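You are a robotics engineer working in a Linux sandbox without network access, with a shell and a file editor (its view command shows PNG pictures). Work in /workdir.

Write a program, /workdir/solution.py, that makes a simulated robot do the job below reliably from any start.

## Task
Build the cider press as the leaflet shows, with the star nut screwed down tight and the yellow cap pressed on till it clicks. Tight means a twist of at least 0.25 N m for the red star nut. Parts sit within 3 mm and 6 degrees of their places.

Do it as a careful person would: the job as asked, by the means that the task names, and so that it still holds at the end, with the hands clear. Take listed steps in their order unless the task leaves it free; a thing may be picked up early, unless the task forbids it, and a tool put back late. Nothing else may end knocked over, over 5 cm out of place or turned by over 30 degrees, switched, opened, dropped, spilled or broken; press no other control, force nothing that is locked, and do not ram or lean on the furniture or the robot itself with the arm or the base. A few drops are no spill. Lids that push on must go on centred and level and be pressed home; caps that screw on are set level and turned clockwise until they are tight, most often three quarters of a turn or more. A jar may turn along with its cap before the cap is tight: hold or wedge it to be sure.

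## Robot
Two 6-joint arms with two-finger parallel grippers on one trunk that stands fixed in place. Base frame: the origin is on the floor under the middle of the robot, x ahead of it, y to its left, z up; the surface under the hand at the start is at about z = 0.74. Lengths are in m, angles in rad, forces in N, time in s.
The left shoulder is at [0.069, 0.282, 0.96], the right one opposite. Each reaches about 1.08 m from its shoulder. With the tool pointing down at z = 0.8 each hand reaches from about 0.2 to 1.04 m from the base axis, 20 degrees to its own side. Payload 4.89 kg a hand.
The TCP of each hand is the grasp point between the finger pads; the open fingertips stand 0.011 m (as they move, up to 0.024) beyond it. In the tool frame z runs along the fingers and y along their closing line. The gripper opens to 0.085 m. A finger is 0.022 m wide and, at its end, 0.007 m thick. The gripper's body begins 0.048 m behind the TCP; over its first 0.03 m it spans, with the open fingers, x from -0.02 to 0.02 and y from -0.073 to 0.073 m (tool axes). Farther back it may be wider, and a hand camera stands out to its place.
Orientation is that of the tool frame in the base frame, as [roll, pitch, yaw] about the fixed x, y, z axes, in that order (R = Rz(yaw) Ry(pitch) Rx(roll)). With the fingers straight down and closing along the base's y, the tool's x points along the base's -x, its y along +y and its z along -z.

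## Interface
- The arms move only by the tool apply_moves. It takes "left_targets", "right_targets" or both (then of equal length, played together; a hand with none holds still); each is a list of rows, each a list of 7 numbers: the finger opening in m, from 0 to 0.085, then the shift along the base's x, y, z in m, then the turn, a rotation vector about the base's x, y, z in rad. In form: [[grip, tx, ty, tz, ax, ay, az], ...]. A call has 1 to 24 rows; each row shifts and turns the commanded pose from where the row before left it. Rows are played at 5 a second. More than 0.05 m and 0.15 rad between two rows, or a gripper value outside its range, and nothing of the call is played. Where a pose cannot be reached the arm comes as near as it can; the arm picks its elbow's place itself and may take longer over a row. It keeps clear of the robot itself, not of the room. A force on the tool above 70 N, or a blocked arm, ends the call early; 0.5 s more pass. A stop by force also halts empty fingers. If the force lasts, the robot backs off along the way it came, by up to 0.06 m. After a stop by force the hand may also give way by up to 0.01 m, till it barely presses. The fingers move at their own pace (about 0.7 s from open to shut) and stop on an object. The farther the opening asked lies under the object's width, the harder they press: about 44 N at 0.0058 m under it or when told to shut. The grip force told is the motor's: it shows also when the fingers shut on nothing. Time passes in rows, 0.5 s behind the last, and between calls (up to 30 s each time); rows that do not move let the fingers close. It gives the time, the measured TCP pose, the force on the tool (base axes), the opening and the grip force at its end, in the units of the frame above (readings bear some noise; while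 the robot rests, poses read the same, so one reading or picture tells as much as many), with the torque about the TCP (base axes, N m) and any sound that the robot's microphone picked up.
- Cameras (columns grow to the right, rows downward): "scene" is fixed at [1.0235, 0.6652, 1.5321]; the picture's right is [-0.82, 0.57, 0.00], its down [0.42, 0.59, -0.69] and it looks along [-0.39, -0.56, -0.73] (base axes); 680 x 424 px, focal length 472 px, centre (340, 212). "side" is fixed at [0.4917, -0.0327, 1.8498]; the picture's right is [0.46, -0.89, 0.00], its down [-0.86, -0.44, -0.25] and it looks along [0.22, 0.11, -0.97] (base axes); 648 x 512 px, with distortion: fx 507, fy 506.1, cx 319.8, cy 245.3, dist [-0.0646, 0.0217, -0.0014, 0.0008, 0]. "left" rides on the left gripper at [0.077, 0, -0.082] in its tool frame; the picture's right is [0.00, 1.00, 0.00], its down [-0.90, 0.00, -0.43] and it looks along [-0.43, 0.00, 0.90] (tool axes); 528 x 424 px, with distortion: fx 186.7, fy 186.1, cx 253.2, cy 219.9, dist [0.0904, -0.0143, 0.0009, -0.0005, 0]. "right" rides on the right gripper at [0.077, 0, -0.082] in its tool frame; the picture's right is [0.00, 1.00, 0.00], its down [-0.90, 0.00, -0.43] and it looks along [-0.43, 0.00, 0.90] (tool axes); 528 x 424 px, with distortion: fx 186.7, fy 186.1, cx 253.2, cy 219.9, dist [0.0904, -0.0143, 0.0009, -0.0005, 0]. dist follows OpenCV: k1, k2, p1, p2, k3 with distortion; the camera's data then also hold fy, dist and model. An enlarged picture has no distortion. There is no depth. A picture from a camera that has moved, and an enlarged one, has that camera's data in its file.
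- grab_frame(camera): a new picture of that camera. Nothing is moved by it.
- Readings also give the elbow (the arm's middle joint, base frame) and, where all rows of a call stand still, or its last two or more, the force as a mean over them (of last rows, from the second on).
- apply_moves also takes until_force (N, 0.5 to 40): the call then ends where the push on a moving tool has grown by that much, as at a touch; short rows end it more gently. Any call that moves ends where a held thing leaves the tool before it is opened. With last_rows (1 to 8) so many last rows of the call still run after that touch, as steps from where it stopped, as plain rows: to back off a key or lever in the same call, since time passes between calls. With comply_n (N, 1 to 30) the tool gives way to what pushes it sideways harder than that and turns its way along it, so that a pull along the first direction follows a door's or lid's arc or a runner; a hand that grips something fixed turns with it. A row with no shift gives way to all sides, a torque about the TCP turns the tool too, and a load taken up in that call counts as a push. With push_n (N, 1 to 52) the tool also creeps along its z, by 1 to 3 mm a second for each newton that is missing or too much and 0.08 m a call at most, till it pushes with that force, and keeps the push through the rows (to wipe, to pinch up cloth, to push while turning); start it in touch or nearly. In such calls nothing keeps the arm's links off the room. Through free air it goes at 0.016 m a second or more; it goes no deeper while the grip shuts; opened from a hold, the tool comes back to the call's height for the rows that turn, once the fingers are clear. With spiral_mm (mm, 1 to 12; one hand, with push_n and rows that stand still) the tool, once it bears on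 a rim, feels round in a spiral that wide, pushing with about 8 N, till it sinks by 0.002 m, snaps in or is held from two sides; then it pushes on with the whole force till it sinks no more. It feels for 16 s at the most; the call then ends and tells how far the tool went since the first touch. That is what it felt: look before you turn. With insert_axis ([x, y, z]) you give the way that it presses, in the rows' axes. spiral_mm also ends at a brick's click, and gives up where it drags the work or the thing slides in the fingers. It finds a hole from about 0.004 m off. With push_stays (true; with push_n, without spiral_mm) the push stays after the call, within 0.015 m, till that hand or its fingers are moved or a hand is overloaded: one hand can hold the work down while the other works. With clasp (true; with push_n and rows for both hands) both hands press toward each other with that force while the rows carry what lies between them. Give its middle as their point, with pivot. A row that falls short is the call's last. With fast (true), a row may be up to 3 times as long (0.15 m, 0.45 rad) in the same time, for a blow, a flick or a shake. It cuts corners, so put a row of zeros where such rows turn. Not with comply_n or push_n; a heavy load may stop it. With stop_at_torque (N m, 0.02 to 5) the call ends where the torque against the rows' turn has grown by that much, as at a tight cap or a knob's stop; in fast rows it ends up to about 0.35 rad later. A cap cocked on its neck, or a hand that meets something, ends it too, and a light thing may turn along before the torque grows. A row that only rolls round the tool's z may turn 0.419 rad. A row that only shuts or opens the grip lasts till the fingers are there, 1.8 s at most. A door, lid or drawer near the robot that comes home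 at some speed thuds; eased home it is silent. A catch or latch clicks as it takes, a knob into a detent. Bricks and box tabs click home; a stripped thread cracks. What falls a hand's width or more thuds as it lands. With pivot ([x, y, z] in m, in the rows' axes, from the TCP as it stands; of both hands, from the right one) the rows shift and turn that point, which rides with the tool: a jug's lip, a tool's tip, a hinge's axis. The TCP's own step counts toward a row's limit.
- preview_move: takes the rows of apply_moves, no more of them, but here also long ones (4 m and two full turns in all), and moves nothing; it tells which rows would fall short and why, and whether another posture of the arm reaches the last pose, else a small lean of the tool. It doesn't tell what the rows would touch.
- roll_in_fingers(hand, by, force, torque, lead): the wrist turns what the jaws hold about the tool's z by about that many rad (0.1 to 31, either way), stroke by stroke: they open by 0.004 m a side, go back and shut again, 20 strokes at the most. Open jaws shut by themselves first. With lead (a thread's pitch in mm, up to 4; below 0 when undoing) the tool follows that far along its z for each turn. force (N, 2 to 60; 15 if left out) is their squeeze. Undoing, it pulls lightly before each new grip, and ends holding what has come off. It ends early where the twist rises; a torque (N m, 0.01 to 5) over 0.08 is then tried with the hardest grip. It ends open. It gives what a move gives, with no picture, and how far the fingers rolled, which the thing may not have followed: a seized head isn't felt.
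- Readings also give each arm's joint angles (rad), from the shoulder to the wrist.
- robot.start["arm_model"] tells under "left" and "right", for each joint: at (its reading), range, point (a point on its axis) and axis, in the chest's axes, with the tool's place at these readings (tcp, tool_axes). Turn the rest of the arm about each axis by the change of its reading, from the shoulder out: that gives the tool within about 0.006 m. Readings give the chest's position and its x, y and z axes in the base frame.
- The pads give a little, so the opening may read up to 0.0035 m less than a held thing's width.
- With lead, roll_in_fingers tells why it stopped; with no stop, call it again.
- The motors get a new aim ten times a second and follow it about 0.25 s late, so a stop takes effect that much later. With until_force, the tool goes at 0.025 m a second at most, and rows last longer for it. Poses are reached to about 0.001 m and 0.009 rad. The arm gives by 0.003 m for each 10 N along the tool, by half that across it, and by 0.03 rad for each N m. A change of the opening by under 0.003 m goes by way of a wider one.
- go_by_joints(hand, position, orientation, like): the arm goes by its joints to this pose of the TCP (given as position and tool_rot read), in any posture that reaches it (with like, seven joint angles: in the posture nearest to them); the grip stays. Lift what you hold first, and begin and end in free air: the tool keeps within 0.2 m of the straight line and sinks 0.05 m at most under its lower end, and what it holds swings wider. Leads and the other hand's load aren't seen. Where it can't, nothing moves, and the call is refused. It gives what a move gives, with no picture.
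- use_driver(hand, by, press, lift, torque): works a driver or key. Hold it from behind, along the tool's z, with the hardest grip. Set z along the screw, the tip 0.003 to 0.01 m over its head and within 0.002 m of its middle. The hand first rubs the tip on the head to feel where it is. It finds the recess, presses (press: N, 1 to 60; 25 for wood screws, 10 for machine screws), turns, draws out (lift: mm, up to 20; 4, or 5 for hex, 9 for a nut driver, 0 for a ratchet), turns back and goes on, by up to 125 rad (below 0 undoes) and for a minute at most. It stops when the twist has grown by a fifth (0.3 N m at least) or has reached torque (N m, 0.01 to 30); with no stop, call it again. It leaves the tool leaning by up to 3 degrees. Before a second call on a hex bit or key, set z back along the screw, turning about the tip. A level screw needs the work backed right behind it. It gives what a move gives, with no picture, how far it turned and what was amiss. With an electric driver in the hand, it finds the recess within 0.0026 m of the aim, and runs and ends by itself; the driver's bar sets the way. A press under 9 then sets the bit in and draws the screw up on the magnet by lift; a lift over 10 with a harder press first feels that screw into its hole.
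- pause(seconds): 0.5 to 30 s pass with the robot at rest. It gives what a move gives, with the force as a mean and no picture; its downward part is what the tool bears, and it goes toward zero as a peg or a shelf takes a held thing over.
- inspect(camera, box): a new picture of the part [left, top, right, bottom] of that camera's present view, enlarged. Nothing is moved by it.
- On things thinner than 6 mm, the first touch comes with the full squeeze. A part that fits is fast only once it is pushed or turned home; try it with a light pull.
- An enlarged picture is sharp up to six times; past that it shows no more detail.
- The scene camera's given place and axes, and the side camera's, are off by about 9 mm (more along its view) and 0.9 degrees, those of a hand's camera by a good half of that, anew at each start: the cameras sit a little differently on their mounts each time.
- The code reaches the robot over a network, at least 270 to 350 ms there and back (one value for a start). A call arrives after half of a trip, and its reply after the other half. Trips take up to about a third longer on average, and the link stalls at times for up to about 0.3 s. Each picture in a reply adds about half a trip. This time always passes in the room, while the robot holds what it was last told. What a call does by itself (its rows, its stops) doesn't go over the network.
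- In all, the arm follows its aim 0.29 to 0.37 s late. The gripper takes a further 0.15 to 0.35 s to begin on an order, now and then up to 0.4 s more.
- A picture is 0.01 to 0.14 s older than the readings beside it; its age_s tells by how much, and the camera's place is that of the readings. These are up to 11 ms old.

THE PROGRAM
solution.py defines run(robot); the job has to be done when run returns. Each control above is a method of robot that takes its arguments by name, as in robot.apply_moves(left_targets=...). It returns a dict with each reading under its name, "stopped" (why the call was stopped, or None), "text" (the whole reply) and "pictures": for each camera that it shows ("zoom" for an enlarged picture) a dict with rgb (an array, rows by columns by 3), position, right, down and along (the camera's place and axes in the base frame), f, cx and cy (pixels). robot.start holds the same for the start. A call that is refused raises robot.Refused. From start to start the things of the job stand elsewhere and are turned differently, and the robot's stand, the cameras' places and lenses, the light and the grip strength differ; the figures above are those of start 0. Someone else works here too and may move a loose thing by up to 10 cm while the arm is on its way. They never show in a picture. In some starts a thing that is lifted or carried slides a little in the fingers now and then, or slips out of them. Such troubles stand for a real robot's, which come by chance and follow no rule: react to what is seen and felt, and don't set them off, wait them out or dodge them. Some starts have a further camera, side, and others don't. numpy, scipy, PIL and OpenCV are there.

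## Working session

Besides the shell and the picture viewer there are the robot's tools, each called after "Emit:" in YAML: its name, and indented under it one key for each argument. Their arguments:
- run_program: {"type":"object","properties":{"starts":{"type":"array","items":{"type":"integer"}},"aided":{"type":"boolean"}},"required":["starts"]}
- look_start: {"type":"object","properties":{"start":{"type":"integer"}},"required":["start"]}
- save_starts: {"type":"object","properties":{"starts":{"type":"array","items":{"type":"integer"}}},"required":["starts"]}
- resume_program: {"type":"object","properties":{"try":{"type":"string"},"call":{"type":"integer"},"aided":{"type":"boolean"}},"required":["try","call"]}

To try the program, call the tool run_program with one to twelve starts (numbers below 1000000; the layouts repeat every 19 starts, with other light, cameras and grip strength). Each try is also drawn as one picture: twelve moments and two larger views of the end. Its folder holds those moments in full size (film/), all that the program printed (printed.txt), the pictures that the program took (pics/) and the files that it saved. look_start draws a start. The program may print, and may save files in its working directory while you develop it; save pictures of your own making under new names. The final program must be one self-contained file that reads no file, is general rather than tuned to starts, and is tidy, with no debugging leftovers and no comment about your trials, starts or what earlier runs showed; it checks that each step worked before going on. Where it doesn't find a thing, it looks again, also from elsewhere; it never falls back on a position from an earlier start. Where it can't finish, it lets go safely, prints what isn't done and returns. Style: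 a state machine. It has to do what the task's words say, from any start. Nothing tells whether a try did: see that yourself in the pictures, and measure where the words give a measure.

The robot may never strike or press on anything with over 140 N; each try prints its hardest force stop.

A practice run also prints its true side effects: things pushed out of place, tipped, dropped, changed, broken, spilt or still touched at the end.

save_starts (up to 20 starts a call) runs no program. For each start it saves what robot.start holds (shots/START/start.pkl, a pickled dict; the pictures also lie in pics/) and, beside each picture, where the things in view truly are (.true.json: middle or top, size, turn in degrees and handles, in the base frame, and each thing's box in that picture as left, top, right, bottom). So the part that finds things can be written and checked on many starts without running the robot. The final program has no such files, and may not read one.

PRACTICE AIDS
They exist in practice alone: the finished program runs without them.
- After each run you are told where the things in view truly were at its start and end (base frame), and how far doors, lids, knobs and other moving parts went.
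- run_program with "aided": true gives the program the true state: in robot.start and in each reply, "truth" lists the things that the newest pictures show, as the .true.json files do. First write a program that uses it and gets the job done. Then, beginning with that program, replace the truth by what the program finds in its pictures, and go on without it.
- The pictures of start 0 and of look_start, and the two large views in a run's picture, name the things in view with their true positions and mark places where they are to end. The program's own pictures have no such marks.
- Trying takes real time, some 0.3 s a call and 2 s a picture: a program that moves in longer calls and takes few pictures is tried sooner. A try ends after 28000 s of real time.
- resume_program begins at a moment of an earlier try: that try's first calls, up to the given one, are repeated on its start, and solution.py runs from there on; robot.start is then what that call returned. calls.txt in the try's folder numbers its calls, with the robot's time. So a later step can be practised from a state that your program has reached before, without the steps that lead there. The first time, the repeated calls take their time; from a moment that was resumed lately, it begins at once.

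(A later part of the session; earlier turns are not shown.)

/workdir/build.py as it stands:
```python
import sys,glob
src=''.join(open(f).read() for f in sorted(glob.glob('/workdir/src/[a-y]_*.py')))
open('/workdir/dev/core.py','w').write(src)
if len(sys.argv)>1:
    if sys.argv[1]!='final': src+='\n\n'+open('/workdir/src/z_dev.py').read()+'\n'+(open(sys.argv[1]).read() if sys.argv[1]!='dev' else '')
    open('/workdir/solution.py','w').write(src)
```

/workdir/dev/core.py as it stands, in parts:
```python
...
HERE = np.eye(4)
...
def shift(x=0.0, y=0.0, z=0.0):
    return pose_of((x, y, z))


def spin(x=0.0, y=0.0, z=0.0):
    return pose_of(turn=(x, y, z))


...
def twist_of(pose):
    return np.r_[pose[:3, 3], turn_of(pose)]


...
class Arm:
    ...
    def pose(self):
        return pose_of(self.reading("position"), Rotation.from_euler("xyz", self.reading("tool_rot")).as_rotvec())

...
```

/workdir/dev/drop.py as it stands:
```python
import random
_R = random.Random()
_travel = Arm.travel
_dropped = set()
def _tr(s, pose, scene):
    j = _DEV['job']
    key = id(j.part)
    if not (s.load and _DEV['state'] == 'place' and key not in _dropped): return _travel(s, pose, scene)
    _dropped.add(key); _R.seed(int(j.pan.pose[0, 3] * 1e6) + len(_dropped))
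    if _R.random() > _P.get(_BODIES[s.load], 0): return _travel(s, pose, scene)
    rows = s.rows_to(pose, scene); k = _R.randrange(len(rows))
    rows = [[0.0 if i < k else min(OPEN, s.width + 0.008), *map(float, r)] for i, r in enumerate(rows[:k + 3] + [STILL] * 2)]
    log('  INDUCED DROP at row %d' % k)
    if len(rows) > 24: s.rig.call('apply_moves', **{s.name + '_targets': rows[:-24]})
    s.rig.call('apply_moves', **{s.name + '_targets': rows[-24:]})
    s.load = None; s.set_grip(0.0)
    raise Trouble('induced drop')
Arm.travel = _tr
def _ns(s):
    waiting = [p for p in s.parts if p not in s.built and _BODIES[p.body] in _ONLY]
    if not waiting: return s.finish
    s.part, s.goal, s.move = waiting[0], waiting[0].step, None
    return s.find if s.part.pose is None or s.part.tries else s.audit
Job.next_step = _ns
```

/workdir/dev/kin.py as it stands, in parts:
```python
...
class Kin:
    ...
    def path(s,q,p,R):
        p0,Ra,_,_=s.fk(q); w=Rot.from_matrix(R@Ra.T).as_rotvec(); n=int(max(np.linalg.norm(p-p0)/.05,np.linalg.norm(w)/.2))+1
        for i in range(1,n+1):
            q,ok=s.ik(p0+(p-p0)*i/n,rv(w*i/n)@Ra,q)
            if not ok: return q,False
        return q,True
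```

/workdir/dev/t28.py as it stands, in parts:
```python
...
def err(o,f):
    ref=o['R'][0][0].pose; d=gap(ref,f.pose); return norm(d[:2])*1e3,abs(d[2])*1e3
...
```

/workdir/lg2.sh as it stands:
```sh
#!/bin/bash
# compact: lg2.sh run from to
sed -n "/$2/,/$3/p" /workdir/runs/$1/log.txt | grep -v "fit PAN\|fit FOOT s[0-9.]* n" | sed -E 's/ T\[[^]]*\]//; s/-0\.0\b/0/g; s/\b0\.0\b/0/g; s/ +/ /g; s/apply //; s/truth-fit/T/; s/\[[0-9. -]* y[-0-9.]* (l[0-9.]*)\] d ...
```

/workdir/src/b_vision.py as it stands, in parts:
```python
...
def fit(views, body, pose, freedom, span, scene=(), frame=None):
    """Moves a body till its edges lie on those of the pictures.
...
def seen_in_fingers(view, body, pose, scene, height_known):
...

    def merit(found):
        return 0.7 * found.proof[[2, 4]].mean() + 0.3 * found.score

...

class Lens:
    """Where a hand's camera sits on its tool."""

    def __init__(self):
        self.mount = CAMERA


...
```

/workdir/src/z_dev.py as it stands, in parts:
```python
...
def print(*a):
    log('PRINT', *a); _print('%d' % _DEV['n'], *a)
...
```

View /workdir/s1.png

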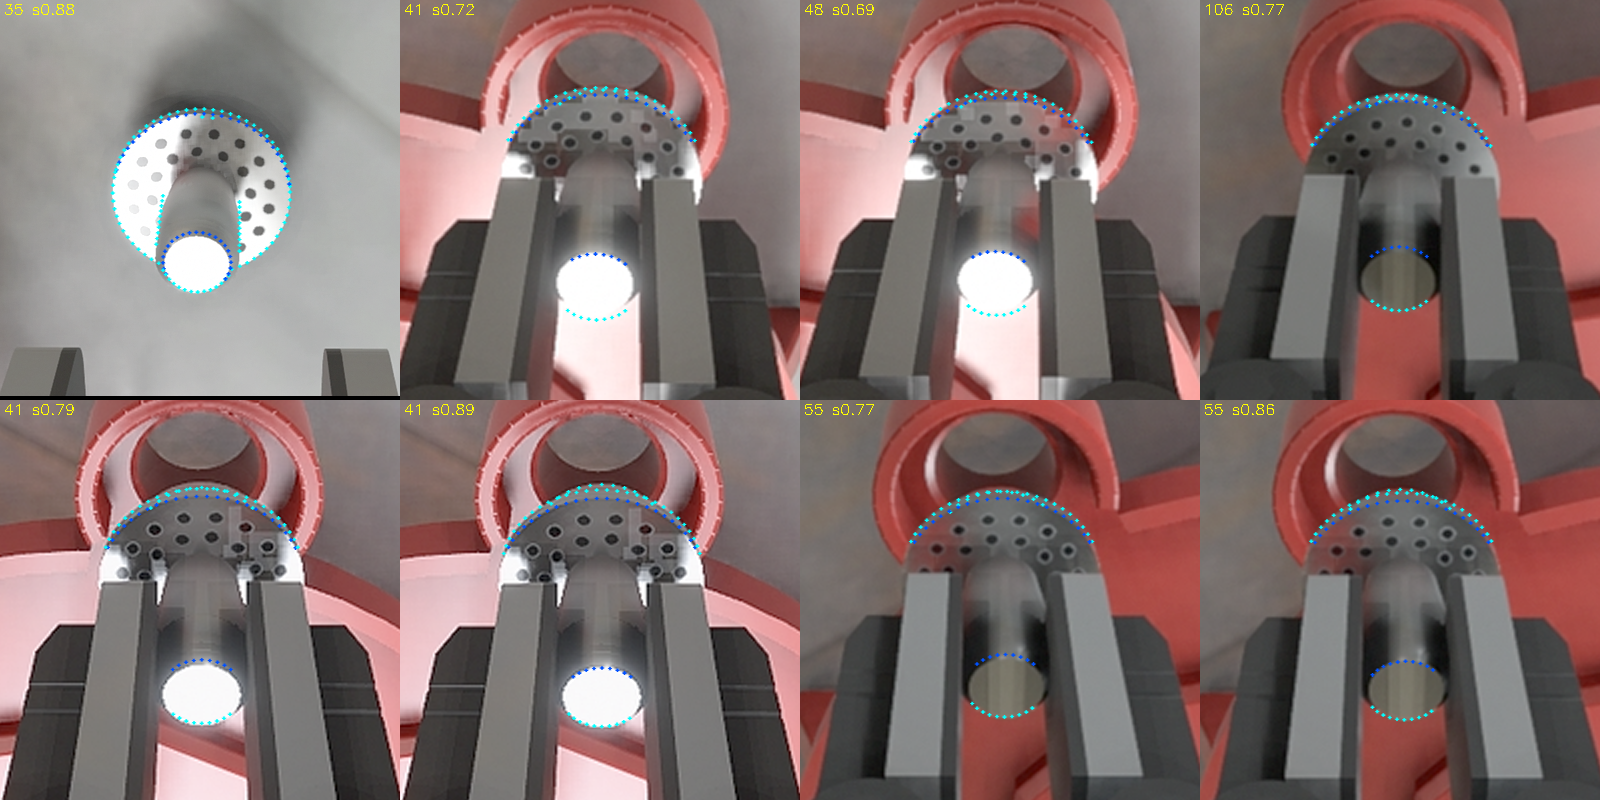

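```bash
cd /workdir/dev && cat > t30.py <<'E'
from t28 import *
import t28
FIRM=np.array((0.0006,0.0004,0.0004,0.006,0.008,0.006))
SG=[FIRM,FIRM+(0,0,.004,0,0,0),FIRM+(0,0,0,0,.08,0),FIRM+(.003,0,.003,0,.15,0)]
D=(HERE,shift(z=-.0045),spin(y=.08),spin(y=-.08))
for o in G:
    o['chi']=[[ (twist_of(inv(o['fr'])@f.pose@inv(o['fr']@d@inv(o['fr'])@o['start'])@o['fr'])/s)**2 for f,s in zip(fs,SG)] for d,fs in zip(D,o['R'])]
def choose(o,c,lam,mg,th,dims):
    fs=o['R'][c]
    P=np.array([(.7*f.proof[[2,4]].mean()+.3*f.score)*(f.seen>0.7*fs[0].seen) for f in fs])
    Q=P-lam*np.array([x[dims].sum() for x in o['chi'][c]])
    if Q[0]>th: return 0
    k=int(np.argmax(Q-(0,mg,mg,mg+.1)))
    return k if P[k]>.42 else 0
def ev(name,sel,**k):
    out=[]
    for c in range(4):
        S=[o for o in G if sel(o) and len(o['R'])>c]
        E=np.array([err(o,o['R'][c][choose(o,c,**k)]) for o in S])
        out.append('%d/%d,%d'%((E[:,0]>1.5).sum(),len(E),(E[:,1]>2.5).sum()))
    return name+' '+' '.join(out)
for k in [dict(lam=lam,mg=mg,th=th,dims=d) for d in([0,2,4],) for lam in(0,.015,.03,.05) for mg in(.1,.15) for th in(.6,.7)]:
    print(list(k.values())[:3],'|',ev('stave+',lambda o:o['name']=='STAVE' and 0<o['tilt']<45,**k),'|',ev('stave-',lambda o:o['name']=='STAVE' and not 0<o['tilt']<45,**k),'|',ev('other',lambda o:o['name']!='STAVE',**k))
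k=dict(lam=.03,mg=.15,th=.6,dims=[0,2,4])
for o in G:
    if o['name']!='STAVE':
        for c in range(len(o['R'])):
            e=err(o,o['R'][c][choose(o,c,**k)])
            if e[0]>1.5: print(o['run'],o['n'],o['name'],'case',c,'chose',choose(o,c,**k),np.round(e,1),['%.2f/%.1f'%(.7*f.proof[[2,4]].mean()+.3*f.score,x[[0,2,4]].sum()) for f,x in zip(o['R'][c],o['chi'][c])])
E
python3 t30.py
```

```text
[0, 0.1, 0.6] | stave+ 6/171,4 9/91,7 28/91,2 34/91,27 | stave- 0/43,1 0/28,12 14/28,1 19/28,3 | other 0/75,0 8/32,7 1/32,1 1/32,0
[0, 0.1, 0.7] | stave+ 10/171,7 9/91,7 23/91,2 34/91,27 | stave- 0/43,2 0/28,11 12/28,1 18/28,3 | other 0/75,0 7/32,6 1/32,1 1/32,0
[0, 0.15, 0.6] | stave+ 4/171,4 9/91,7 30/91,2 35/91,27 | stave- 0/43,1 0/28,12 14/28,1 19/28,3 | other 0/75,0 10/32,9 1/32,0 1/32,0
[0, 0.15, 0.7] | stave+ 6/171,6 9/91,7 26/91,2 35/91,27 | stave- 0/43,1 0/28,11 12/28,1 18/28,3 | other 0/75,0 9/32,8 1/32,0 1/32,0
[0.015, 0.1, 0.6] | stave+ 7/171,4 3/91,3 24/91,2 29/91,23 | stave- 0/43,1 0/28,12 11/28,1 17/28,3 | other 1/75,0 1/32,1 1/32,0 1/32,0
[0.015, 0.1, 0.7] | stave+ 7/171,4 3/91,3 23/91,2 29/91,23 | stave- 0/43,2 0/28,11 11/28,1 17/28,3 | other 1/75,0 1/32,1 1/32,0 1/32,0
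[0.015, 0.15, 0.6] | stave+ 5/171,3 3/91,3 26/91,2 30/91,23 | stave- 0/43,1 0/28,12 11/28,1 17/28,2 | other 1/75,0 1/32,1 1/32,0 1/32,0
[0.015, 0.15, 0.7] | stave+ 5/171,3 3/91,3 25/91,2 30/91,23 | stave- 0/43,1 0/28,11 11/28,1 17/28,2 | other 1/75,0 1/32,1 1/32,0 1/32,0
[0.03, 0.1, 0.6] | stave+ 7/171,3 5/91,5 23/91,1 23/91,16 | stave- 0/43,2 0/28,10 11/28,2 17/28,2 | other 1/75,0 2/32,1 1/32,0 1/32,0
[0.03, 0.1, 0.7] | stave+ 7/171,3 5/91,5 22/91,1 23/91,16 | stave- 0/43,3 0/28,7 11/28,2 17/28,2 | other 1/75,0 2/32,1 1/32,0 1/32,0
[0.03, 0.15, 0.6] | stave+ 5/171,1 5/91,5 25/91,1 24/91,15 | stave- 0/43,1 0/28,12 11/28,1 17/28,2 | other 1/75,0 2/32,1 2/32,0 1/32,0
[0.03, 0.15, 0.7] | stave+ 5/171,1 5/91,5 24/91,1 24/91,15 | stave- 0/43,1 0/28,10 11/28,1 17/28,2 | other 1/75,0 2/32,1 2/32,0 1/32,0
[0.05, 0.1, 0.6] | stave+ 7/171,1 10/91,10 21/91,1 14/91,7 | stave- 0/43,2 0/28,9 11/28,1 17/28,2 | other 1/75,0 2/32,1 1/32,0 1/32,0
[0.05, 0.1, 0.7] | stave+ 7/171,1 10/91,10 21/91,1 14/91,7 | stave- 0/43,2 0/28,6 11/28,1 17/28,2 | other 1/75,0 2/32,1 1/32,0 1/32,0
[0.05, 0.15, 0.6] | stave+ 5/171,1 10/91,10 25/91,1 17/91,7 | stave- 0/43,2 0/28,10 11/28,1 17/28,2 | other 1/75,0 2/32,1 2/32,0 1/32,0
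[0.05, 0.15, 0.7] | stave+ 5/171,1 10/91,10 25/91,1 17/91,7 | stave- 0/43,2 0/28,8 11/28,1 17/28,2 | other 1/75,0 2/32,1 2/32,0 1/32,0
008_start20 294 THRUST case 1 chose 0 [2.3 3.8] ['0.39/13.1', '0.38/1.1', '0.39/9.7', '0.39/1.8']
008_start32 346 NUT case 1 chose 3 [2.8 2.3] ['0.49/27.6', '0.50/2.3', '0.53/29.9', '0.57/0.9']
008_start32 346 NUT case 2 chose 0 [1.7 0.1] ['0.37/1.8', '0.38/2.7', '0.40/0.9', '0.53/0.9']
015_start14 176 NUT case 2 chose 0 [1.6 0.1] ['0.42/1.0', '0.42/0.9', '0.58/1.6', '0.57/0.2']
015_start7 101 NUT case 0 chose 1 [1.6 1.4] ['0.55/13.1', '0.59/0.8', '0.55/12.4', '0.60/0.7']
016_start3 40 STRAINER case 3 chose 0 [1.6 0. ] ['0.69/1.5', '0.70/1.7', '0.79/2.6', '0.80/1.7']
```

```bash
cd /workdir && python3 - <<'E'
import sys; sys.path.insert(0,'dev')
old=open('src/b_vision.py').read()
i,j=old.index("    def merit(found):"), old.index("class Lens:")
new='''    def trial(freedom, span, doubt):
        found = fit([view], body, pose, firm + freedom, span, scene, pads)
        strain = (twist_of(inv(pads) @ found.pose @ inv(pose) @ pads) / (firm + freedom))[::2]
        merit = 0.7 * found.proof[[2, 4]].mean() + 0.3 * found.score
        return merit - doubt - 0.02 * strain @ strain, found.seen, found.pose if merit > 0.42 else pose

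    trials = [trial(0, 0.002, 0)]
    merit, seen, _ = trials[0]
    if height_known or merit < 0.6:
        trials += [trial(*slide) for slide in slides]
    return max(trials, key=lambda trial: trial[0] - (trial[1] < 0.7 * seen))[2]


'''
open('src/b_vision.py','w').write(old[:i]+new+old[j:])
E
python3 build.py; ./lg2.sh 018_start15 '#14[3-9] t' 'PRINT' | grep -v "^ #[0-9]* [lr] n" | head -24; echo ......; ./lg2.sh 018_start15 '== pick yellow' '== finish' 170| head -50
```

```text
== place stave #147 cpu84
 #150 fit STAVE s0.87 p0.77 n68 l0.2 d(0.2 0.1 0.1 | -0.4 0.2 0) T [ 0.5 0.6 -0.1] tilt 0
 #152 fit STAVE s0.88 p0.70 n68 l0.8 d(0.2 -0.2 0 | -0.1 0.6 0) T [0.2 0.1 0.1] tilt 0
 height 0.9 off (0.1 -0.2 0.9 | -0.1 -0.1 -0.3)
== release stave #154 cpu86
== check stave #156 cpu86
 #157 fit STAVE s0.76 n86 l2.4 d(0.4 -0.3 -1.9 | 2.1 -0.8 -0.8) T [-0.1 1.8 2.3] tilt 0
 misplacement stave [0.27 2.77 2.36]
PRINT stave: it does not seem to sit right
......
== pick yellow cap #484 cpu237
 plan yellow cap 
 left tilt 0 w20 early 1.0
 #485 l n22 g34 sum(-6.0 452.6 -188.8 | 0.3 0 97.5) -> [654.2 418.2 812.2] y-160.2 w33.1 gf0 F[0.5 0.4 0.5] 
 #486 fit CAP s0.71 n69 l0.0 d(1.0 -1.0 0 | 0 0 0) 
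 #487 l n1 g34 sum(1.3 -2.7 -16.3 | 0 0.2 0.2) -> [655.7 416.2 796.7] y-160.2 w33.1 gf0 F[-1. 0.1 -0.3] 
 #488 l n1 g34 sum(0 0 -27.0 | 0 0 0) uf8 -> [655.3 416.2 771.3] y-160.2 w33.1 gf0 F[-0.1 0.4 0.6] 
 #489 l n1 g0 sum(0 0 0 | 0 0 0) -> [655.3 416.1 771.2] y-160.2 w19.6 gf31 F[-1. 0. -0.5] 
 #490 l n4 g0 sum(0 0 30.0 | 0 0 0) -> [655.5 416.3 800.6] y-160.2 w19.6 gf30 F[-0.2 -0.3 0.1] 
 FAKE SLIDE rot-
== place yellow cap #490 cpu237
 #491 l n24 g0 sum(4.4 -452.5 198.5 | 0.2 4.3 -49.9) -> [661.3 -38.1 999.3] y150.3 w19.6 gf30 F[0.2 0.1 0.3] 
 #492 fit CAP s0.87 p0.86 n39 l0.2 d(0.5 -0.2 0.2 | 0 0.1 0) 
 #493 l n2 g0 sum(-0.3 2.0 -9.0 | 0.2 0 -0.5) -> [660.8 -35.5 989.9] y149.5 w19.6 gf31 F[0.2 0. 0.7] 
 #494 l n12 g0 sum(0 0 -18.0 | 0 0 0) uf5 -> [660.3 -35.5 985.8] y149.5 w19.6 gf30 F[ 2.5 -2. 0.9] row 6 : FORCE 
 height 8.5 off (-0.5 0.5 8.5 | -0.3 -0.4 -0.3)
 #495 l n5 g0 sum(0 0 0 | 0 0 0) {'push_n': 20, 'spiral_mm': 3, 'insert_axis': [0, 0, -1]} -> [661.4 -36.1 976.7] y149.6 w19.6 gf31 F[0.6 0. 1.9] the left tool went since
== press yellow cap #495 cpu239
== release yellow cap #495 cpu239
 #496 l n1 g34 sum(0 0 0 | 0 0 0) -> [661.4 -36.1 976.7] y149.5 w33.8 gf0 F[0.3 0.4 0.9] 
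 #497 l n5 g34 sum(0 0 50.0 | 0 0 0) -> [ 661.7 -35. 1025.9] y149.5 w33.8 gf0 F[0.5 0.2 0.7] 
== check yellow cap #497 cpu239
 #498 fit CAP s0.91 n62 l0.7 d(-0.3 0.6 2.5 | -0.7 0.2 0) 
 misplacement yellow cap [0.5 2.68 0.72]
PRINT yellow cap: it does not seem to sit right
== recover yellow cap #498 cpu240
 #499 l n5 g34 sum(0 0 50.0 | 0 0 0) -> [ 661.1 -36.1 1075.7] y149.5 w33.8 gf0 F[ 0. -0.3 -0.3] 
== find yellow cap #499 cpu240
 #500 l n13 g34 sum(-1.2 471.6 82.8 | -1.3 -2.0 29.6) -> [ 658.5 433. 1158.1] y179.1 w33.8 gf0 F[-0.1 -0.6 0.1] 
 #501 l n13 g34 sum(-259.9 244.5 1.5 | 0.8 -2.2 29.6) -> [ 400.5 679.8 1161.1] y-151.2 w33.8 gf0 F[ 0. 0.7 -0.1] 
 #502 r n13 g85 sum(273.2 262.8 45.2 | -7.3 4.9 -41.1) -> [ 673.5 -415.2 1205.1] y110.3 w85.3 gf0 F[0. 0.4 0.7] 
 #503 r n13 g85 sum(-14.1 420.3 -53.8 | -12.4 -8.2 -32.9) -> [ 658.8 3.8 1149.8] y75.8 w85.3 gf0 F[-0.3 -0.7 0.1] 
 #505 r n15 g85 sum(-45.7 -20.7 1.4 | 1.6 -3.3 83.1) -> [ 612.4 -16.4 1153. ] y159.0 w85.3 gf0 F[ 0.2 -0.1 -1.3] 
 #507 r n15 g85 sum(25.8 -63.0 -1.8 | 4.6 2.2 85.8) -> [ 638.3 -79.1 1150.7] y-115.3 w85.3 gf0 F[ 0.7 -0.1 0.5] 
 #509 r n15 g85 sum(62.9 18.2 0.5 | -0.7 2.8 83.1) -> [ 701.9 -61.9 1150.5] y-31.8 w85.3 gf0 F[ 0. 0.3 -0.5] 
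 #510 LOCATE5 CAP cpu11 s0.78 n273 [660.0 -34.9 955.0 y13.2 l1.3] s0.77 n277 [660.0 -34.9 954.9 y68.4 l0.2] s0.77 n273 [660.0 -34.9 954.9 y64.3 l0.2]
 misplacement yellow cap [1.13 0.27 1.02]
== finish yellow cap #510 cpu256
```

```bash
cd /workdir && ./lg2.sh 018_start17 '== place top hoop' '== pick pressing' 170| grep -v "^ #[0-9]* [lr] n" | head -24;  for r in 15 17; do ./lg2.sh 018_start$r '== audit star' '== pick star' | grep misplacement; grep -c "height" runs/018_start$r/log.txt;  grep -A3 "== tighten" runs/018_start$r/log.txt | tail -2 | cut -c1-200; done
(echo "_P = dict(STRAINER=1, FOOT=.5, HOOP=1, PLATE=1, BLOCK=1, THRUST=1, NUT=1, CAP=1); _ONLY = list(_BODIES.values())"; cat dev/drop.py) > dev/x8.py && python3 build.py dev/x8.py && python3 -c "import ast;ast.parse(open('solution.py').read())"
```

```text
== place top hoop #242 cpu111
 #245 fit HOOP s0.47 p0.34 n163 l1.5 d(1.0 0 0.9 | 0 -1.7 0) T [ 0.2 1.5 -5.9] tilt 5
 #245 fit HOOP s0.87 p0.87 n169 l1.8 d(-2.5 -0.1 5.0 | -0.5 -2.0 -0.1) T [ 0.1 -2. -1.4] tilt 5
 #245 fit HOOP s0.88 p0.88 n167 l5.3 d(0.6 0.1 0 | -0.1 -5.6 0.1) T [ 0.5 0.6 -0.8] tilt 5
 #245 fit HOOP s0.88 p0.89 n167 l5.5 d(0.8 0.1 -0.3 | -0.1 -5.7 0.1) T [ 0.4 0.8 -0.9] tilt 5
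 #247 fit HOOP s0.87 p0.88 n167 l0.6 d(0.1 0.1 -0.2 | 0.2 0 0.1) T [ 0.7 1.2 -1.5] tilt 1
 height 0.6 off (0.6 -0.7 0.9 | -0.2 0.1 0.1)
== align top hoop #249 cpu113
== release top hoop #250 cpu113
== check top hoop #252 cpu113
 #253 fit HOOP s0.92 n230 l1.9 d(0.8 0.8 0 | -0.3 1.9 1.2) T [-1. -0.1 -1.3] tilt 0
 misplacement top hoop [1.31 2.56 2.25]
PRINT top hoop: it does not seem to sit right
== recover top hoop #253 cpu114
== find top hoop #254 cpu114
 #265 LOCATE1 HOOP cpu6 s0.66 n1420 [697.5 20.8 880.7 y-88.8 l0.1] s0.66 n1420 [697.5 20.8 880.7 y-88.8 l0.1] s0.66 n1420 [697.5 20.8 880.7 y-88.8 l0.1]
 truth [697. 21. 880.] 91.0 0
 misplacement top hoop [0.81 0.48 0.22]
== audit pressing plate #265 cpu124
== pick pressing plate #265 cpu124
 misplacement strainer [0.67 1.72 0.57]
 misplacement top hoop [0.56 1.93 1.44]
 misplacement pressure block [0.91 1.37 0.6 ]
 misplacement strainer [0.58 1.96 0.57]
 misplacement top hoop [0.61 2.05 1.44]
 misplacement pressure block [0.83 1.39 0.62]
45
  #481 t1297 apply l n24 g44 sum(0.0 0.0 0.0 | 0.0 0.0 -41.3) {'stop_at_torque': 0.5} -> [660.7 -35.2 952.7] y102.3 w44.7 gf1 F[-0.4  0.6  0.8] T[0.01 0.   0.03] row 10 : TORQUE 
== release star nut  #481 t1297 cpu236
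 misplacement strainer [1.69 1.02 0.58]
 misplacement top hoop [0.94 0.37 0.23]
 misplacement pressure block [1.01 1.6 1.23]
23
  #398 t1042 apply r n24 g44 sum(0.0 0.0 0.0 | 0.0 0.0 -41.3) {'stop_at_torque': 0.5} -> [697.   20.1 953.1] y101.8 w44.2 gf0 F[ 0.4  0.  -0.3] T[0.01 0.02 0.03] row 10 : TORQUE 
== release star nut  #398 t1042 cpu170
```

Emit:
run_program:
  starts: [2,8,9,10]
  aided: true

```text
start 2: the program ran to its end; ended at 715 s after 176 calls; force stops 0; side effects: none; picture: runs/019_start2/film.png
truly, at the start (base frame, m): cider press pan middle [0.498, 0.015, 0.848], turned -90.0 degrees; slotted foot ring middle [0.392, 0.216, 0.748], turned -92.0 degrees; oak stave middle [0.562, 0.373, 0.796], turned -102.0 degrees; oak stave middle [0.553, 0.33, 0.796], turned -102.0 degrees; oak stave middle [0.544, 0.287, 0.796], turned -102.0 degrees; oak stave middle [0.534, 0.244, 0.796], turned -102.0 degrees; oak stave middle [0.525, 0.201, 0.796], turned -102.0 degrees; oak stave middle [0.615, 0.361, 0.796], turned -102.0 degrees; oak stave middle [0.606, 0.318, 0.796], turned -102.0 degrees; oak stave middle [0.596, 0.275, 0.796], turned -102.0 degrees; oak stave middle [0.587, 0.232, 0.796], turned -102.0 degrees; oak stave middle [0.578, 0.189, 0.796], turned -102.0 degrees; top hoop middle [0.475, -0.187, 0.748], turned 8.0 degrees; pressing plate middle [0.581, -0.364, 0.785], turned -99.0 degrees; pressure block middle [0.32, -0.124, 0.751], turned 75.0 degrees; thrust ring middle [0.301, -0.232, 0.745], turned -5.0 degrees
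truly, at the end (base frame, m): cider press pan middle [0.498, 0.015, 0.848], turned -90.0 degrees; slotted foot ring middle [0.392, 0.216, 0.748], turned -92.0 degrees; oak stave middle [0.562, 0.373, 0.796], turned -102.0 degrees; oak stave middle [0.553, 0.33, 0.796], turned -102.0 degrees; oak stave middle [0.544, 0.287, 0.796], turned -102.0 degrees; oak stave middle [0.534, 0.244, 0.796], turned -102.0 degrees; oak stave middle [0.525, 0.201, 0.796], turned -102.0 degrees; oak stave middle [0.615, 0.361, 0.796], turned -102.0 degrees; oak stave middle [0.606, 0.318, 0.796], turned -102.0 degrees; oak stave middle [0.596, 0.275, 0.796], turned -102.0 degrees; oak stave middle [0.587, 0.232, 0.796], turned -102.0 degrees; oak stave middle [0.578, 0.189, 0.796], turned -102.0 degrees; top hoop middle [0.475, -0.187, 0.748], turned 8.0 degrees; pressing plate middle [0.581, -0.364, 0.785], turned -99.0 degrees; pressure block middle [0.32, -0.124, 0.751], turned 75.0 degrees; thrust ring middle [0.301, -0.232, 0.745], turned -5.0 degrees
41 strainer: induced drop
76 strainer: it had to be drawn into the open
93 strainer: it had to be drawn into the open
109 strainer: it had to be drawn into the open
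125 strainer: it had to be drawn into the open
141 strainer: it had to be drawn into the open
157 strainer: it had to be drawn into the open
173 strainer: it had to be drawn into the open
175 Not done: strainer, foot ring, stave, stave, stave, stave, stave, stave, stave, stave, stave, stave, top hoop, pressing plate, pressure block, thrust ring, star nut, yellow cap
end t715 calls 176

start 8: the program did not end by itself; ended at 7939 s after 2213 calls; force stops 0; side effects: none; picture: runs/019_start8/film.png
truly, at the start (base frame, m): cider press pan middle [0.746, 0.086, 0.848], turned 80.0 degrees; slotted foot ring middle [0.629, 0.365, 0.748], turned -128.0 degrees; oak stave middle [0.802, 0.429, 0.796], turned -97.0 degrees; oak stave middle [0.797, 0.386, 0.796], turned -97.0 degrees; oak stave middle [0.791, 0.342, 0.796], turned -97.0 degrees; oak stave middle [0.785, 0.298, 0.796], turned -97.0 degrees; oak stave middle [0.78, 0.255, 0.796], turned -97.0 degrees; oak stave middle [0.856, 0.422, 0.796], turned -97.0 degrees; oak stave middle [0.85, 0.379, 0.796], turned -97.0 degrees; oak stave middle [0.844, 0.335, 0.796], turned -97.0 degrees; oak stave middle [0.839, 0.291, 0.796], turned -97.0 degrees; oak stave middle [0.833, 0.248, 0.796], turned -97.0 degrees; top hoop middle [0.78, -0.145, 0.748], turned -20.0 degrees; pressing plate middle [0.74, -0.341, 0.785], turned 178.0 degrees; pressure block middle [0.594, -0.094, 0.751], turned -56.0 degrees; thrust ring middle [0.587, -0.231, 0.745], turned -161.0 degrees
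truly, at the end (base frame, m): cider press pan middle [0.746, 0.086, 0.848], turned 80.0 degrees; slotted foot ring middle [0.629, 0.365, 0.748], turned -128.0 degrees; oak stave middle [0.802, 0.429, 0.796], turned -97.0 degrees; oak stave middle [0.797, 0.386, 0.796], turned -97.0 degrees; oak stave middle [0.791, 0.342, 0.796], turned -97.0 degrees; oak stave middle [0.785, 0.298, 0.796], turned -97.0 degrees; oak stave middle [0.78, 0.255, 0.796], turned -97.0 degrees; oak stave middle [0.856, 0.422, 0.796], turned -97.0 degrees; oak stave middle [0.85, 0.379, 0.796], turned -97.0 degrees; oak stave middle [0.844, 0.335, 0.796], turned -97.0 degrees; oak stave middle [0.839, 0.291, 0.796], turned -97.0 degrees; oak stave middle [0.833, 0.248, 0.796], turned -97.0 degrees; top hoop middle [0.78, -0.145, 0.748], turned -20.0 degrees; pressing plate middle [0.74, -0.341, 0.785], turned 178.0 degrees; pressure block middle [0.594, -0.094, 0.751], turned -56.0 degrees; thrust ring middle [0.587, -0.231, 0.745], turned -161.0 degrees
40 strainer: induced drop

start 9: the program did not end by itself; ended at 23160 s after 8805 calls; force stops 0; side effects: none; picture: runs/019_start9/film.png
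truly, at the start (base frame, m): cider press pan middle [0.698, 0.05, 0.848], turned 94.0 degrees; slotted foot ring middle [0.434, 0.053, 0.748], turned -7.0 degrees; oak stave middle [0.578, 0.371, 0.796], turned -95.0 degrees; oak stave middle [0.574, 0.328, 0.796], turned -95.0 degrees; oak stave middle [0.571, 0.284, 0.796], turned -95.0 degrees; oak stave middle [0.567, 0.24, 0.796], turned -95.0 degrees; oak stave middle [0.563, 0.196, 0.796], turned -95.0 degrees; oak stave middle [0.632, 0.367, 0.796], turned -95.0 degrees; oak stave middle [0.628, 0.323, 0.796], turned -95.0 degrees; oak stave middle [0.624, 0.279, 0.796], turned -95.0 degrees; oak stave middle [0.621, 0.235, 0.796], turned -95.0 degrees; oak stave middle [0.617, 0.191, 0.796], turned -95.0 degrees; top hoop middle [0.603, -0.165, 0.748], turned -11.0 degrees; pressing plate middle [0.634, -0.443, 0.785], turned -119.0 degrees; pressure block middle [0.408, -0.223, 0.751], turned 71.0 degrees; thrust ring middle [0.335, -0.094, 0.745], turned -6.0 degrees
truly, at the end (base frame, m): cider press pan middle [0.698, 0.05, 0.848], turned 94.0 degrees; slotted foot ring middle [0.434, 0.053, 0.748], turned -7.0 degrees; oak stave middle [0.578, 0.371, 0.796], turned -95.0 degrees; oak stave middle [0.574, 0.328, 0.796], turned -95.0 degrees; oak stave middle [0.571, 0.284, 0.796], turned -95.0 degrees; oak stave middle [0.567, 0.24, 0.796], turned -95.0 degrees; oak stave middle [0.563, 0.196, 0.796], turned -95.0 degrees; oak stave middle [0.632, 0.367, 0.796], turned -95.0 degrees; oak stave middle [0.628, 0.323, 0.796], turned -95.0 degrees; oak stave middle [0.624, 0.279, 0.796], turned -95.0 degrees; oak stave middle [0.621, 0.235, 0.796], turned -95.0 degrees; oak stave middle [0.617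, 0.191, 0.796], turned -95.0 degrees; top hoop middle [0.603, -0.165, 0.748], turned -11.0 degrees; pressing plate middle [0.634, -0.443, 0.785], turned -119.0 degrees; pressure block middle [0.408, -0.223, 0.751], turned 71.0 degrees; thrust ring middle [0.335, -0.094, 0.745], turned -6.0 degrees
40 strainer: induced drop
1405 strainer: the right hand lost what it held
3431 strainer: the right hand lost what it held
3645 strainer: the right hand lost what it held

start 10: the program did not end by itself; ended at 22349 s after 8259 calls; force stops 0; side effects: none; picture: runs/019_start10/film.png
truly, at the start (base frame, m): cider press pan middle [0.648, 0.065, 0.848], turned -90.0 degrees; slotted foot ring middle [0.515, 0.324, 0.748], turned -96.0 degrees; oak stave middle [0.738, 0.451, 0.796], turned -100.0 degrees; oak stave middle [0.731, 0.408, 0.796], turned -100.0 degrees; oak stave middle [0.724, 0.364, 0.796], turned -100.0 degrees; oak stave middle [0.716, 0.321, 0.796], turned -100.0 degrees; oak stave middle [0.709, 0.278, 0.796], turned -100.0 degrees; oak stave middle [0.792, 0.442, 0.796], turned -100.0 degrees; oak stave middle [0.784, 0.399, 0.796], turned -100.0 degrees; oak stave middle [0.777, 0.355, 0.796], turned -100.0 degrees; oak stave middle [0.77, 0.312, 0.796], turned -100.0 degrees; oak stave middle [0.762, 0.269, 0.796], turned -100.0 degrees; top hoop middle [0.695, -0.172, 0.748], turned -23.0 degrees; pressing plate middle [0.728, -0.413, 0.785], turned 28.0 degrees; pressure block middle [0.576, -0.363, 0.751], turned 145.0 degrees; thrust ring middle [0.509, -0.259, 0.745], turned 9.0 degrees
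truly, at the end (base frame, m): cider press pan middle [0.648, 0.065, 0.848], turned -90.0 degrees; slotted foot ring middle [0.66, 0.065, 0.793], turned -163.0 degrees; oak stave middle [0.696, 0.113, 0.835], turned -127.0 degrees; oak stave middle [0.658, 0.003, 0.835], turned -91.0 degrees; oak stave middle [0.718, 0.083, 0.835], turned -163.0 degrees; oak stave middle [0.717, 0.045, 0.835], turned 161.0 degrees; oak stave middle [0.695, 0.015, 0.835], turned -55.0 degrees; oak stave middle [0.601, 0.085, 0.835], turned 161.0 degrees; oak stave middle [0.625, 0.114, 0.835], turned -55.0 degrees; oak stave middle [0.601, 0.047, 0.835], turned -163.0 degrees; oak stave middle [0.622, 0.015, 0.835], turned -127.0 degrees; oak stave middle [0.661, 0.126, 0.835], turned -91.0 degrees; top hoop middle [0.657, 0.064, 0.88], turned 90.0 degrees; pressing plate middle [0.711, -0.173, 0.774], turned -160.0 degrees; pressure block middle [0.576, -0.363, 0.751], turned 145.0 degrees; thrust ring middle [0.509, -0.259, 0.745], turned 9.0 degrees
40 strainer: induced drop
84 foot ring: induced drop
287 top hoop: induced drop
318 pressing plate: induced drop
```

```bash
cd /workdir; ls runs/019_start8 runs/019_start10 | head -30; du -sh runs; df -h . | tail -1; uptime; ps aux --sort=-%cpu | head -5 | cut -c1-150; for r in 8 9 10; do wc -l runs/019_start$r/calls.txt; done; sed -n '100,135p' runs/019_start9/calls.txt | cut -c1-150
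```

```text
runs/019_start10:
calls.txt
film
film.png
pics
printed.txt
solution.py

runs/019_start8:
calls.txt
film
film.png
pics
printed.txt
solution.py
2.2G	runs
/dev/vda        252G  4.0G   78G   5% /
 08:49:32 up 16:25,  0 users,  load average: 0.01, 0.01, 0.21
USER       PID %CPU %MEM    VSZ   RSS TTY      STAT START   TIME COMMAND
root         1  0.4  0.3  68368 13644 ?        S<Ll Dec21   4:18 /process_api --firecracker-init --addr 0.0.0.0:2024 --max-ws-buffer-size 32768 --bloc
root      6008  0.0  0.0      0     0 ?        I    07:50   0:00 [kworker/0:1-events_power_efficient]
root        15  0.0  0.0      0     0 ?        I    Dec21   0:05 [rcu_preempt]
2213 runs/019_start8/calls.txt
8805 runs/019_start9/calls.txt
8259 runs/019_start10/calls.txt
100 310.7 s apply_moves
101 311.0 s inspect
102 312.5 s apply_moves
103 314.5 s apply_moves
104 316.7 s apply_moves
105 318.5 s apply_moves
106 321.0 s apply_moves
107 321.4 s inspect
108 322.9 s apply_moves
109 324.9 s apply_moves
110 326.9 s apply_moves
111 328.8 s apply_moves
112 334.2 s apply_moves
113 334.5 s inspect
114 338.6 s apply_moves
115 339.0 s inspect
116 343.2 s apply_moves
117 343.6 s inspect
118 347.6 s apply_moves
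119 348.0 s inspect
120 365.9 s apply_moves
121 366.3 s inspect
122 367.7 s apply_moves
123 369.8 s apply_moves
124 372.0 s apply_moves
125 373.8 s apply_moves
126 376.0 s apply_moves
127 376.4 s inspect
128 378.0 s apply_moves
129 379.9 s apply_moves
130 381.4 s apply_moves
131 383.4 s apply_moves
132 388.8 s apply_moves
133 389.1 s inspect
134 393.5 s apply_moves
135 393.8 s inspect
```

```bash
cd /workdir && ./lg2.sh 019_start2 'INDUCED' '#110 ' 170 | grep -v "^ #[0-9]* [lr] n\|plan detour none" | head -40
```

```text
 INDUCED DROP at row 11
PRINT strainer: induced drop
== recover strainer #41 cpu48
== find strainer #43 cpu48
 #52 LOCATE0 STRAINER cpu9 s0.69 n363 [450.4 -80.1 750.5 y-30.1 l114.0] s0.52 n310 [453.0 -81.4 752.5 y96.3 l133.1] s0.46 n365 [451.7 -79.7 758.3 y-44.1 l25.3]
 #52 fit STRAINER s0.46 n122 l0.0 d(2.5 1.6 1.3 | 0 0 0) 
 #46 fit STRAINER s0.46 n162 l0.0 d(-2.0 10.1 1.4 | 0 0 0) 
 #52 fit STRAINER s0.43 n157 l0.0 d(3.6 -1.7 0 | 0 0 0) 
 #48 fit STRAINER s0.81 n31 l0.0 d(-0.8 -1.1 -0.6 | 0 0 0) 
 #52 fit STRAINER s0.82 n25 l0.0 d(-3.8 0.4 -0.2 | 0 0 0) 
 #62 LOCATE1 STRAINER cpu2 s0.01 n618 [621.4 -108.5 756.8 y-0.2 l0.0]
 #71 LOCATE2 STRAINER cpu10 s0.71 n450 [449.8 -80.1 752.0 y-29.4 l111.9] s0.71 n452 [449.8 -80.1 752.0 y-29.4 l112.3] s0.50 n414 [451.9 -80.9 748.5 y-33.0 l134.0]
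 misplacement strainer [117.73 67.44 111.96]
== audit strainer #71 cpu79
== pick strainer #71 cpu79
 plan strainer none
 plan drag 
 right tilt -14 w0 early 0
 #73 fit STRAINER s0.86 n124 l111.7 d(0 0.1 1.0 | 0.1 0.2 0.1) 
== drag strainer #74 cpu542
PRINT strainer: it had to be drawn into the open
== recover strainer #76 cpu542
== find strainer #78 cpu542
 #87 LOCATE3 STRAINER cpu9 s0.54 n357 [449.9 -76.9 747.1 y-22.0 l114.8] s0.52 n377 [450.0 -79.7 748.2 y-28.8 l120.4] s0.51 n380 [449.5 -78.2 748.2 y-29.7 l115.7]
 misplacement strainer [113.62 72.98 114.85]
== audit strainer #87 cpu553
== pick strainer #87 cpu553
 plan strainer none
 plan drag 
 right tilt -28 w0 early 0
 #90 fit STRAINER s0.65 n112 l114.8 d(0.7 1.9 -0.4 | 0.1 -0.1 -1.0) 
== drag strainer #91 cpu1040
PRINT strainer: it had to be drawn into the open
== recover strainer #93 cpu1040
== find strainer #95 cpu1040
 #104 LOCATE4 STRAINER cpu9 s0.67 n361 [448.7 -78.2 751.8 y-28.7 l111.4] s0.65 n367 [448.7 -78.2 751.8 y-28.2 l111.9] s0.44 n328 [449.7 -78.7 753.0 y-53.5 l134.5]
 misplacement strainer [115.48 67.54 111.48]
== audit strainer #104 cpu1051
== pick strainer #104 cpu1051
 plan strainer none
```

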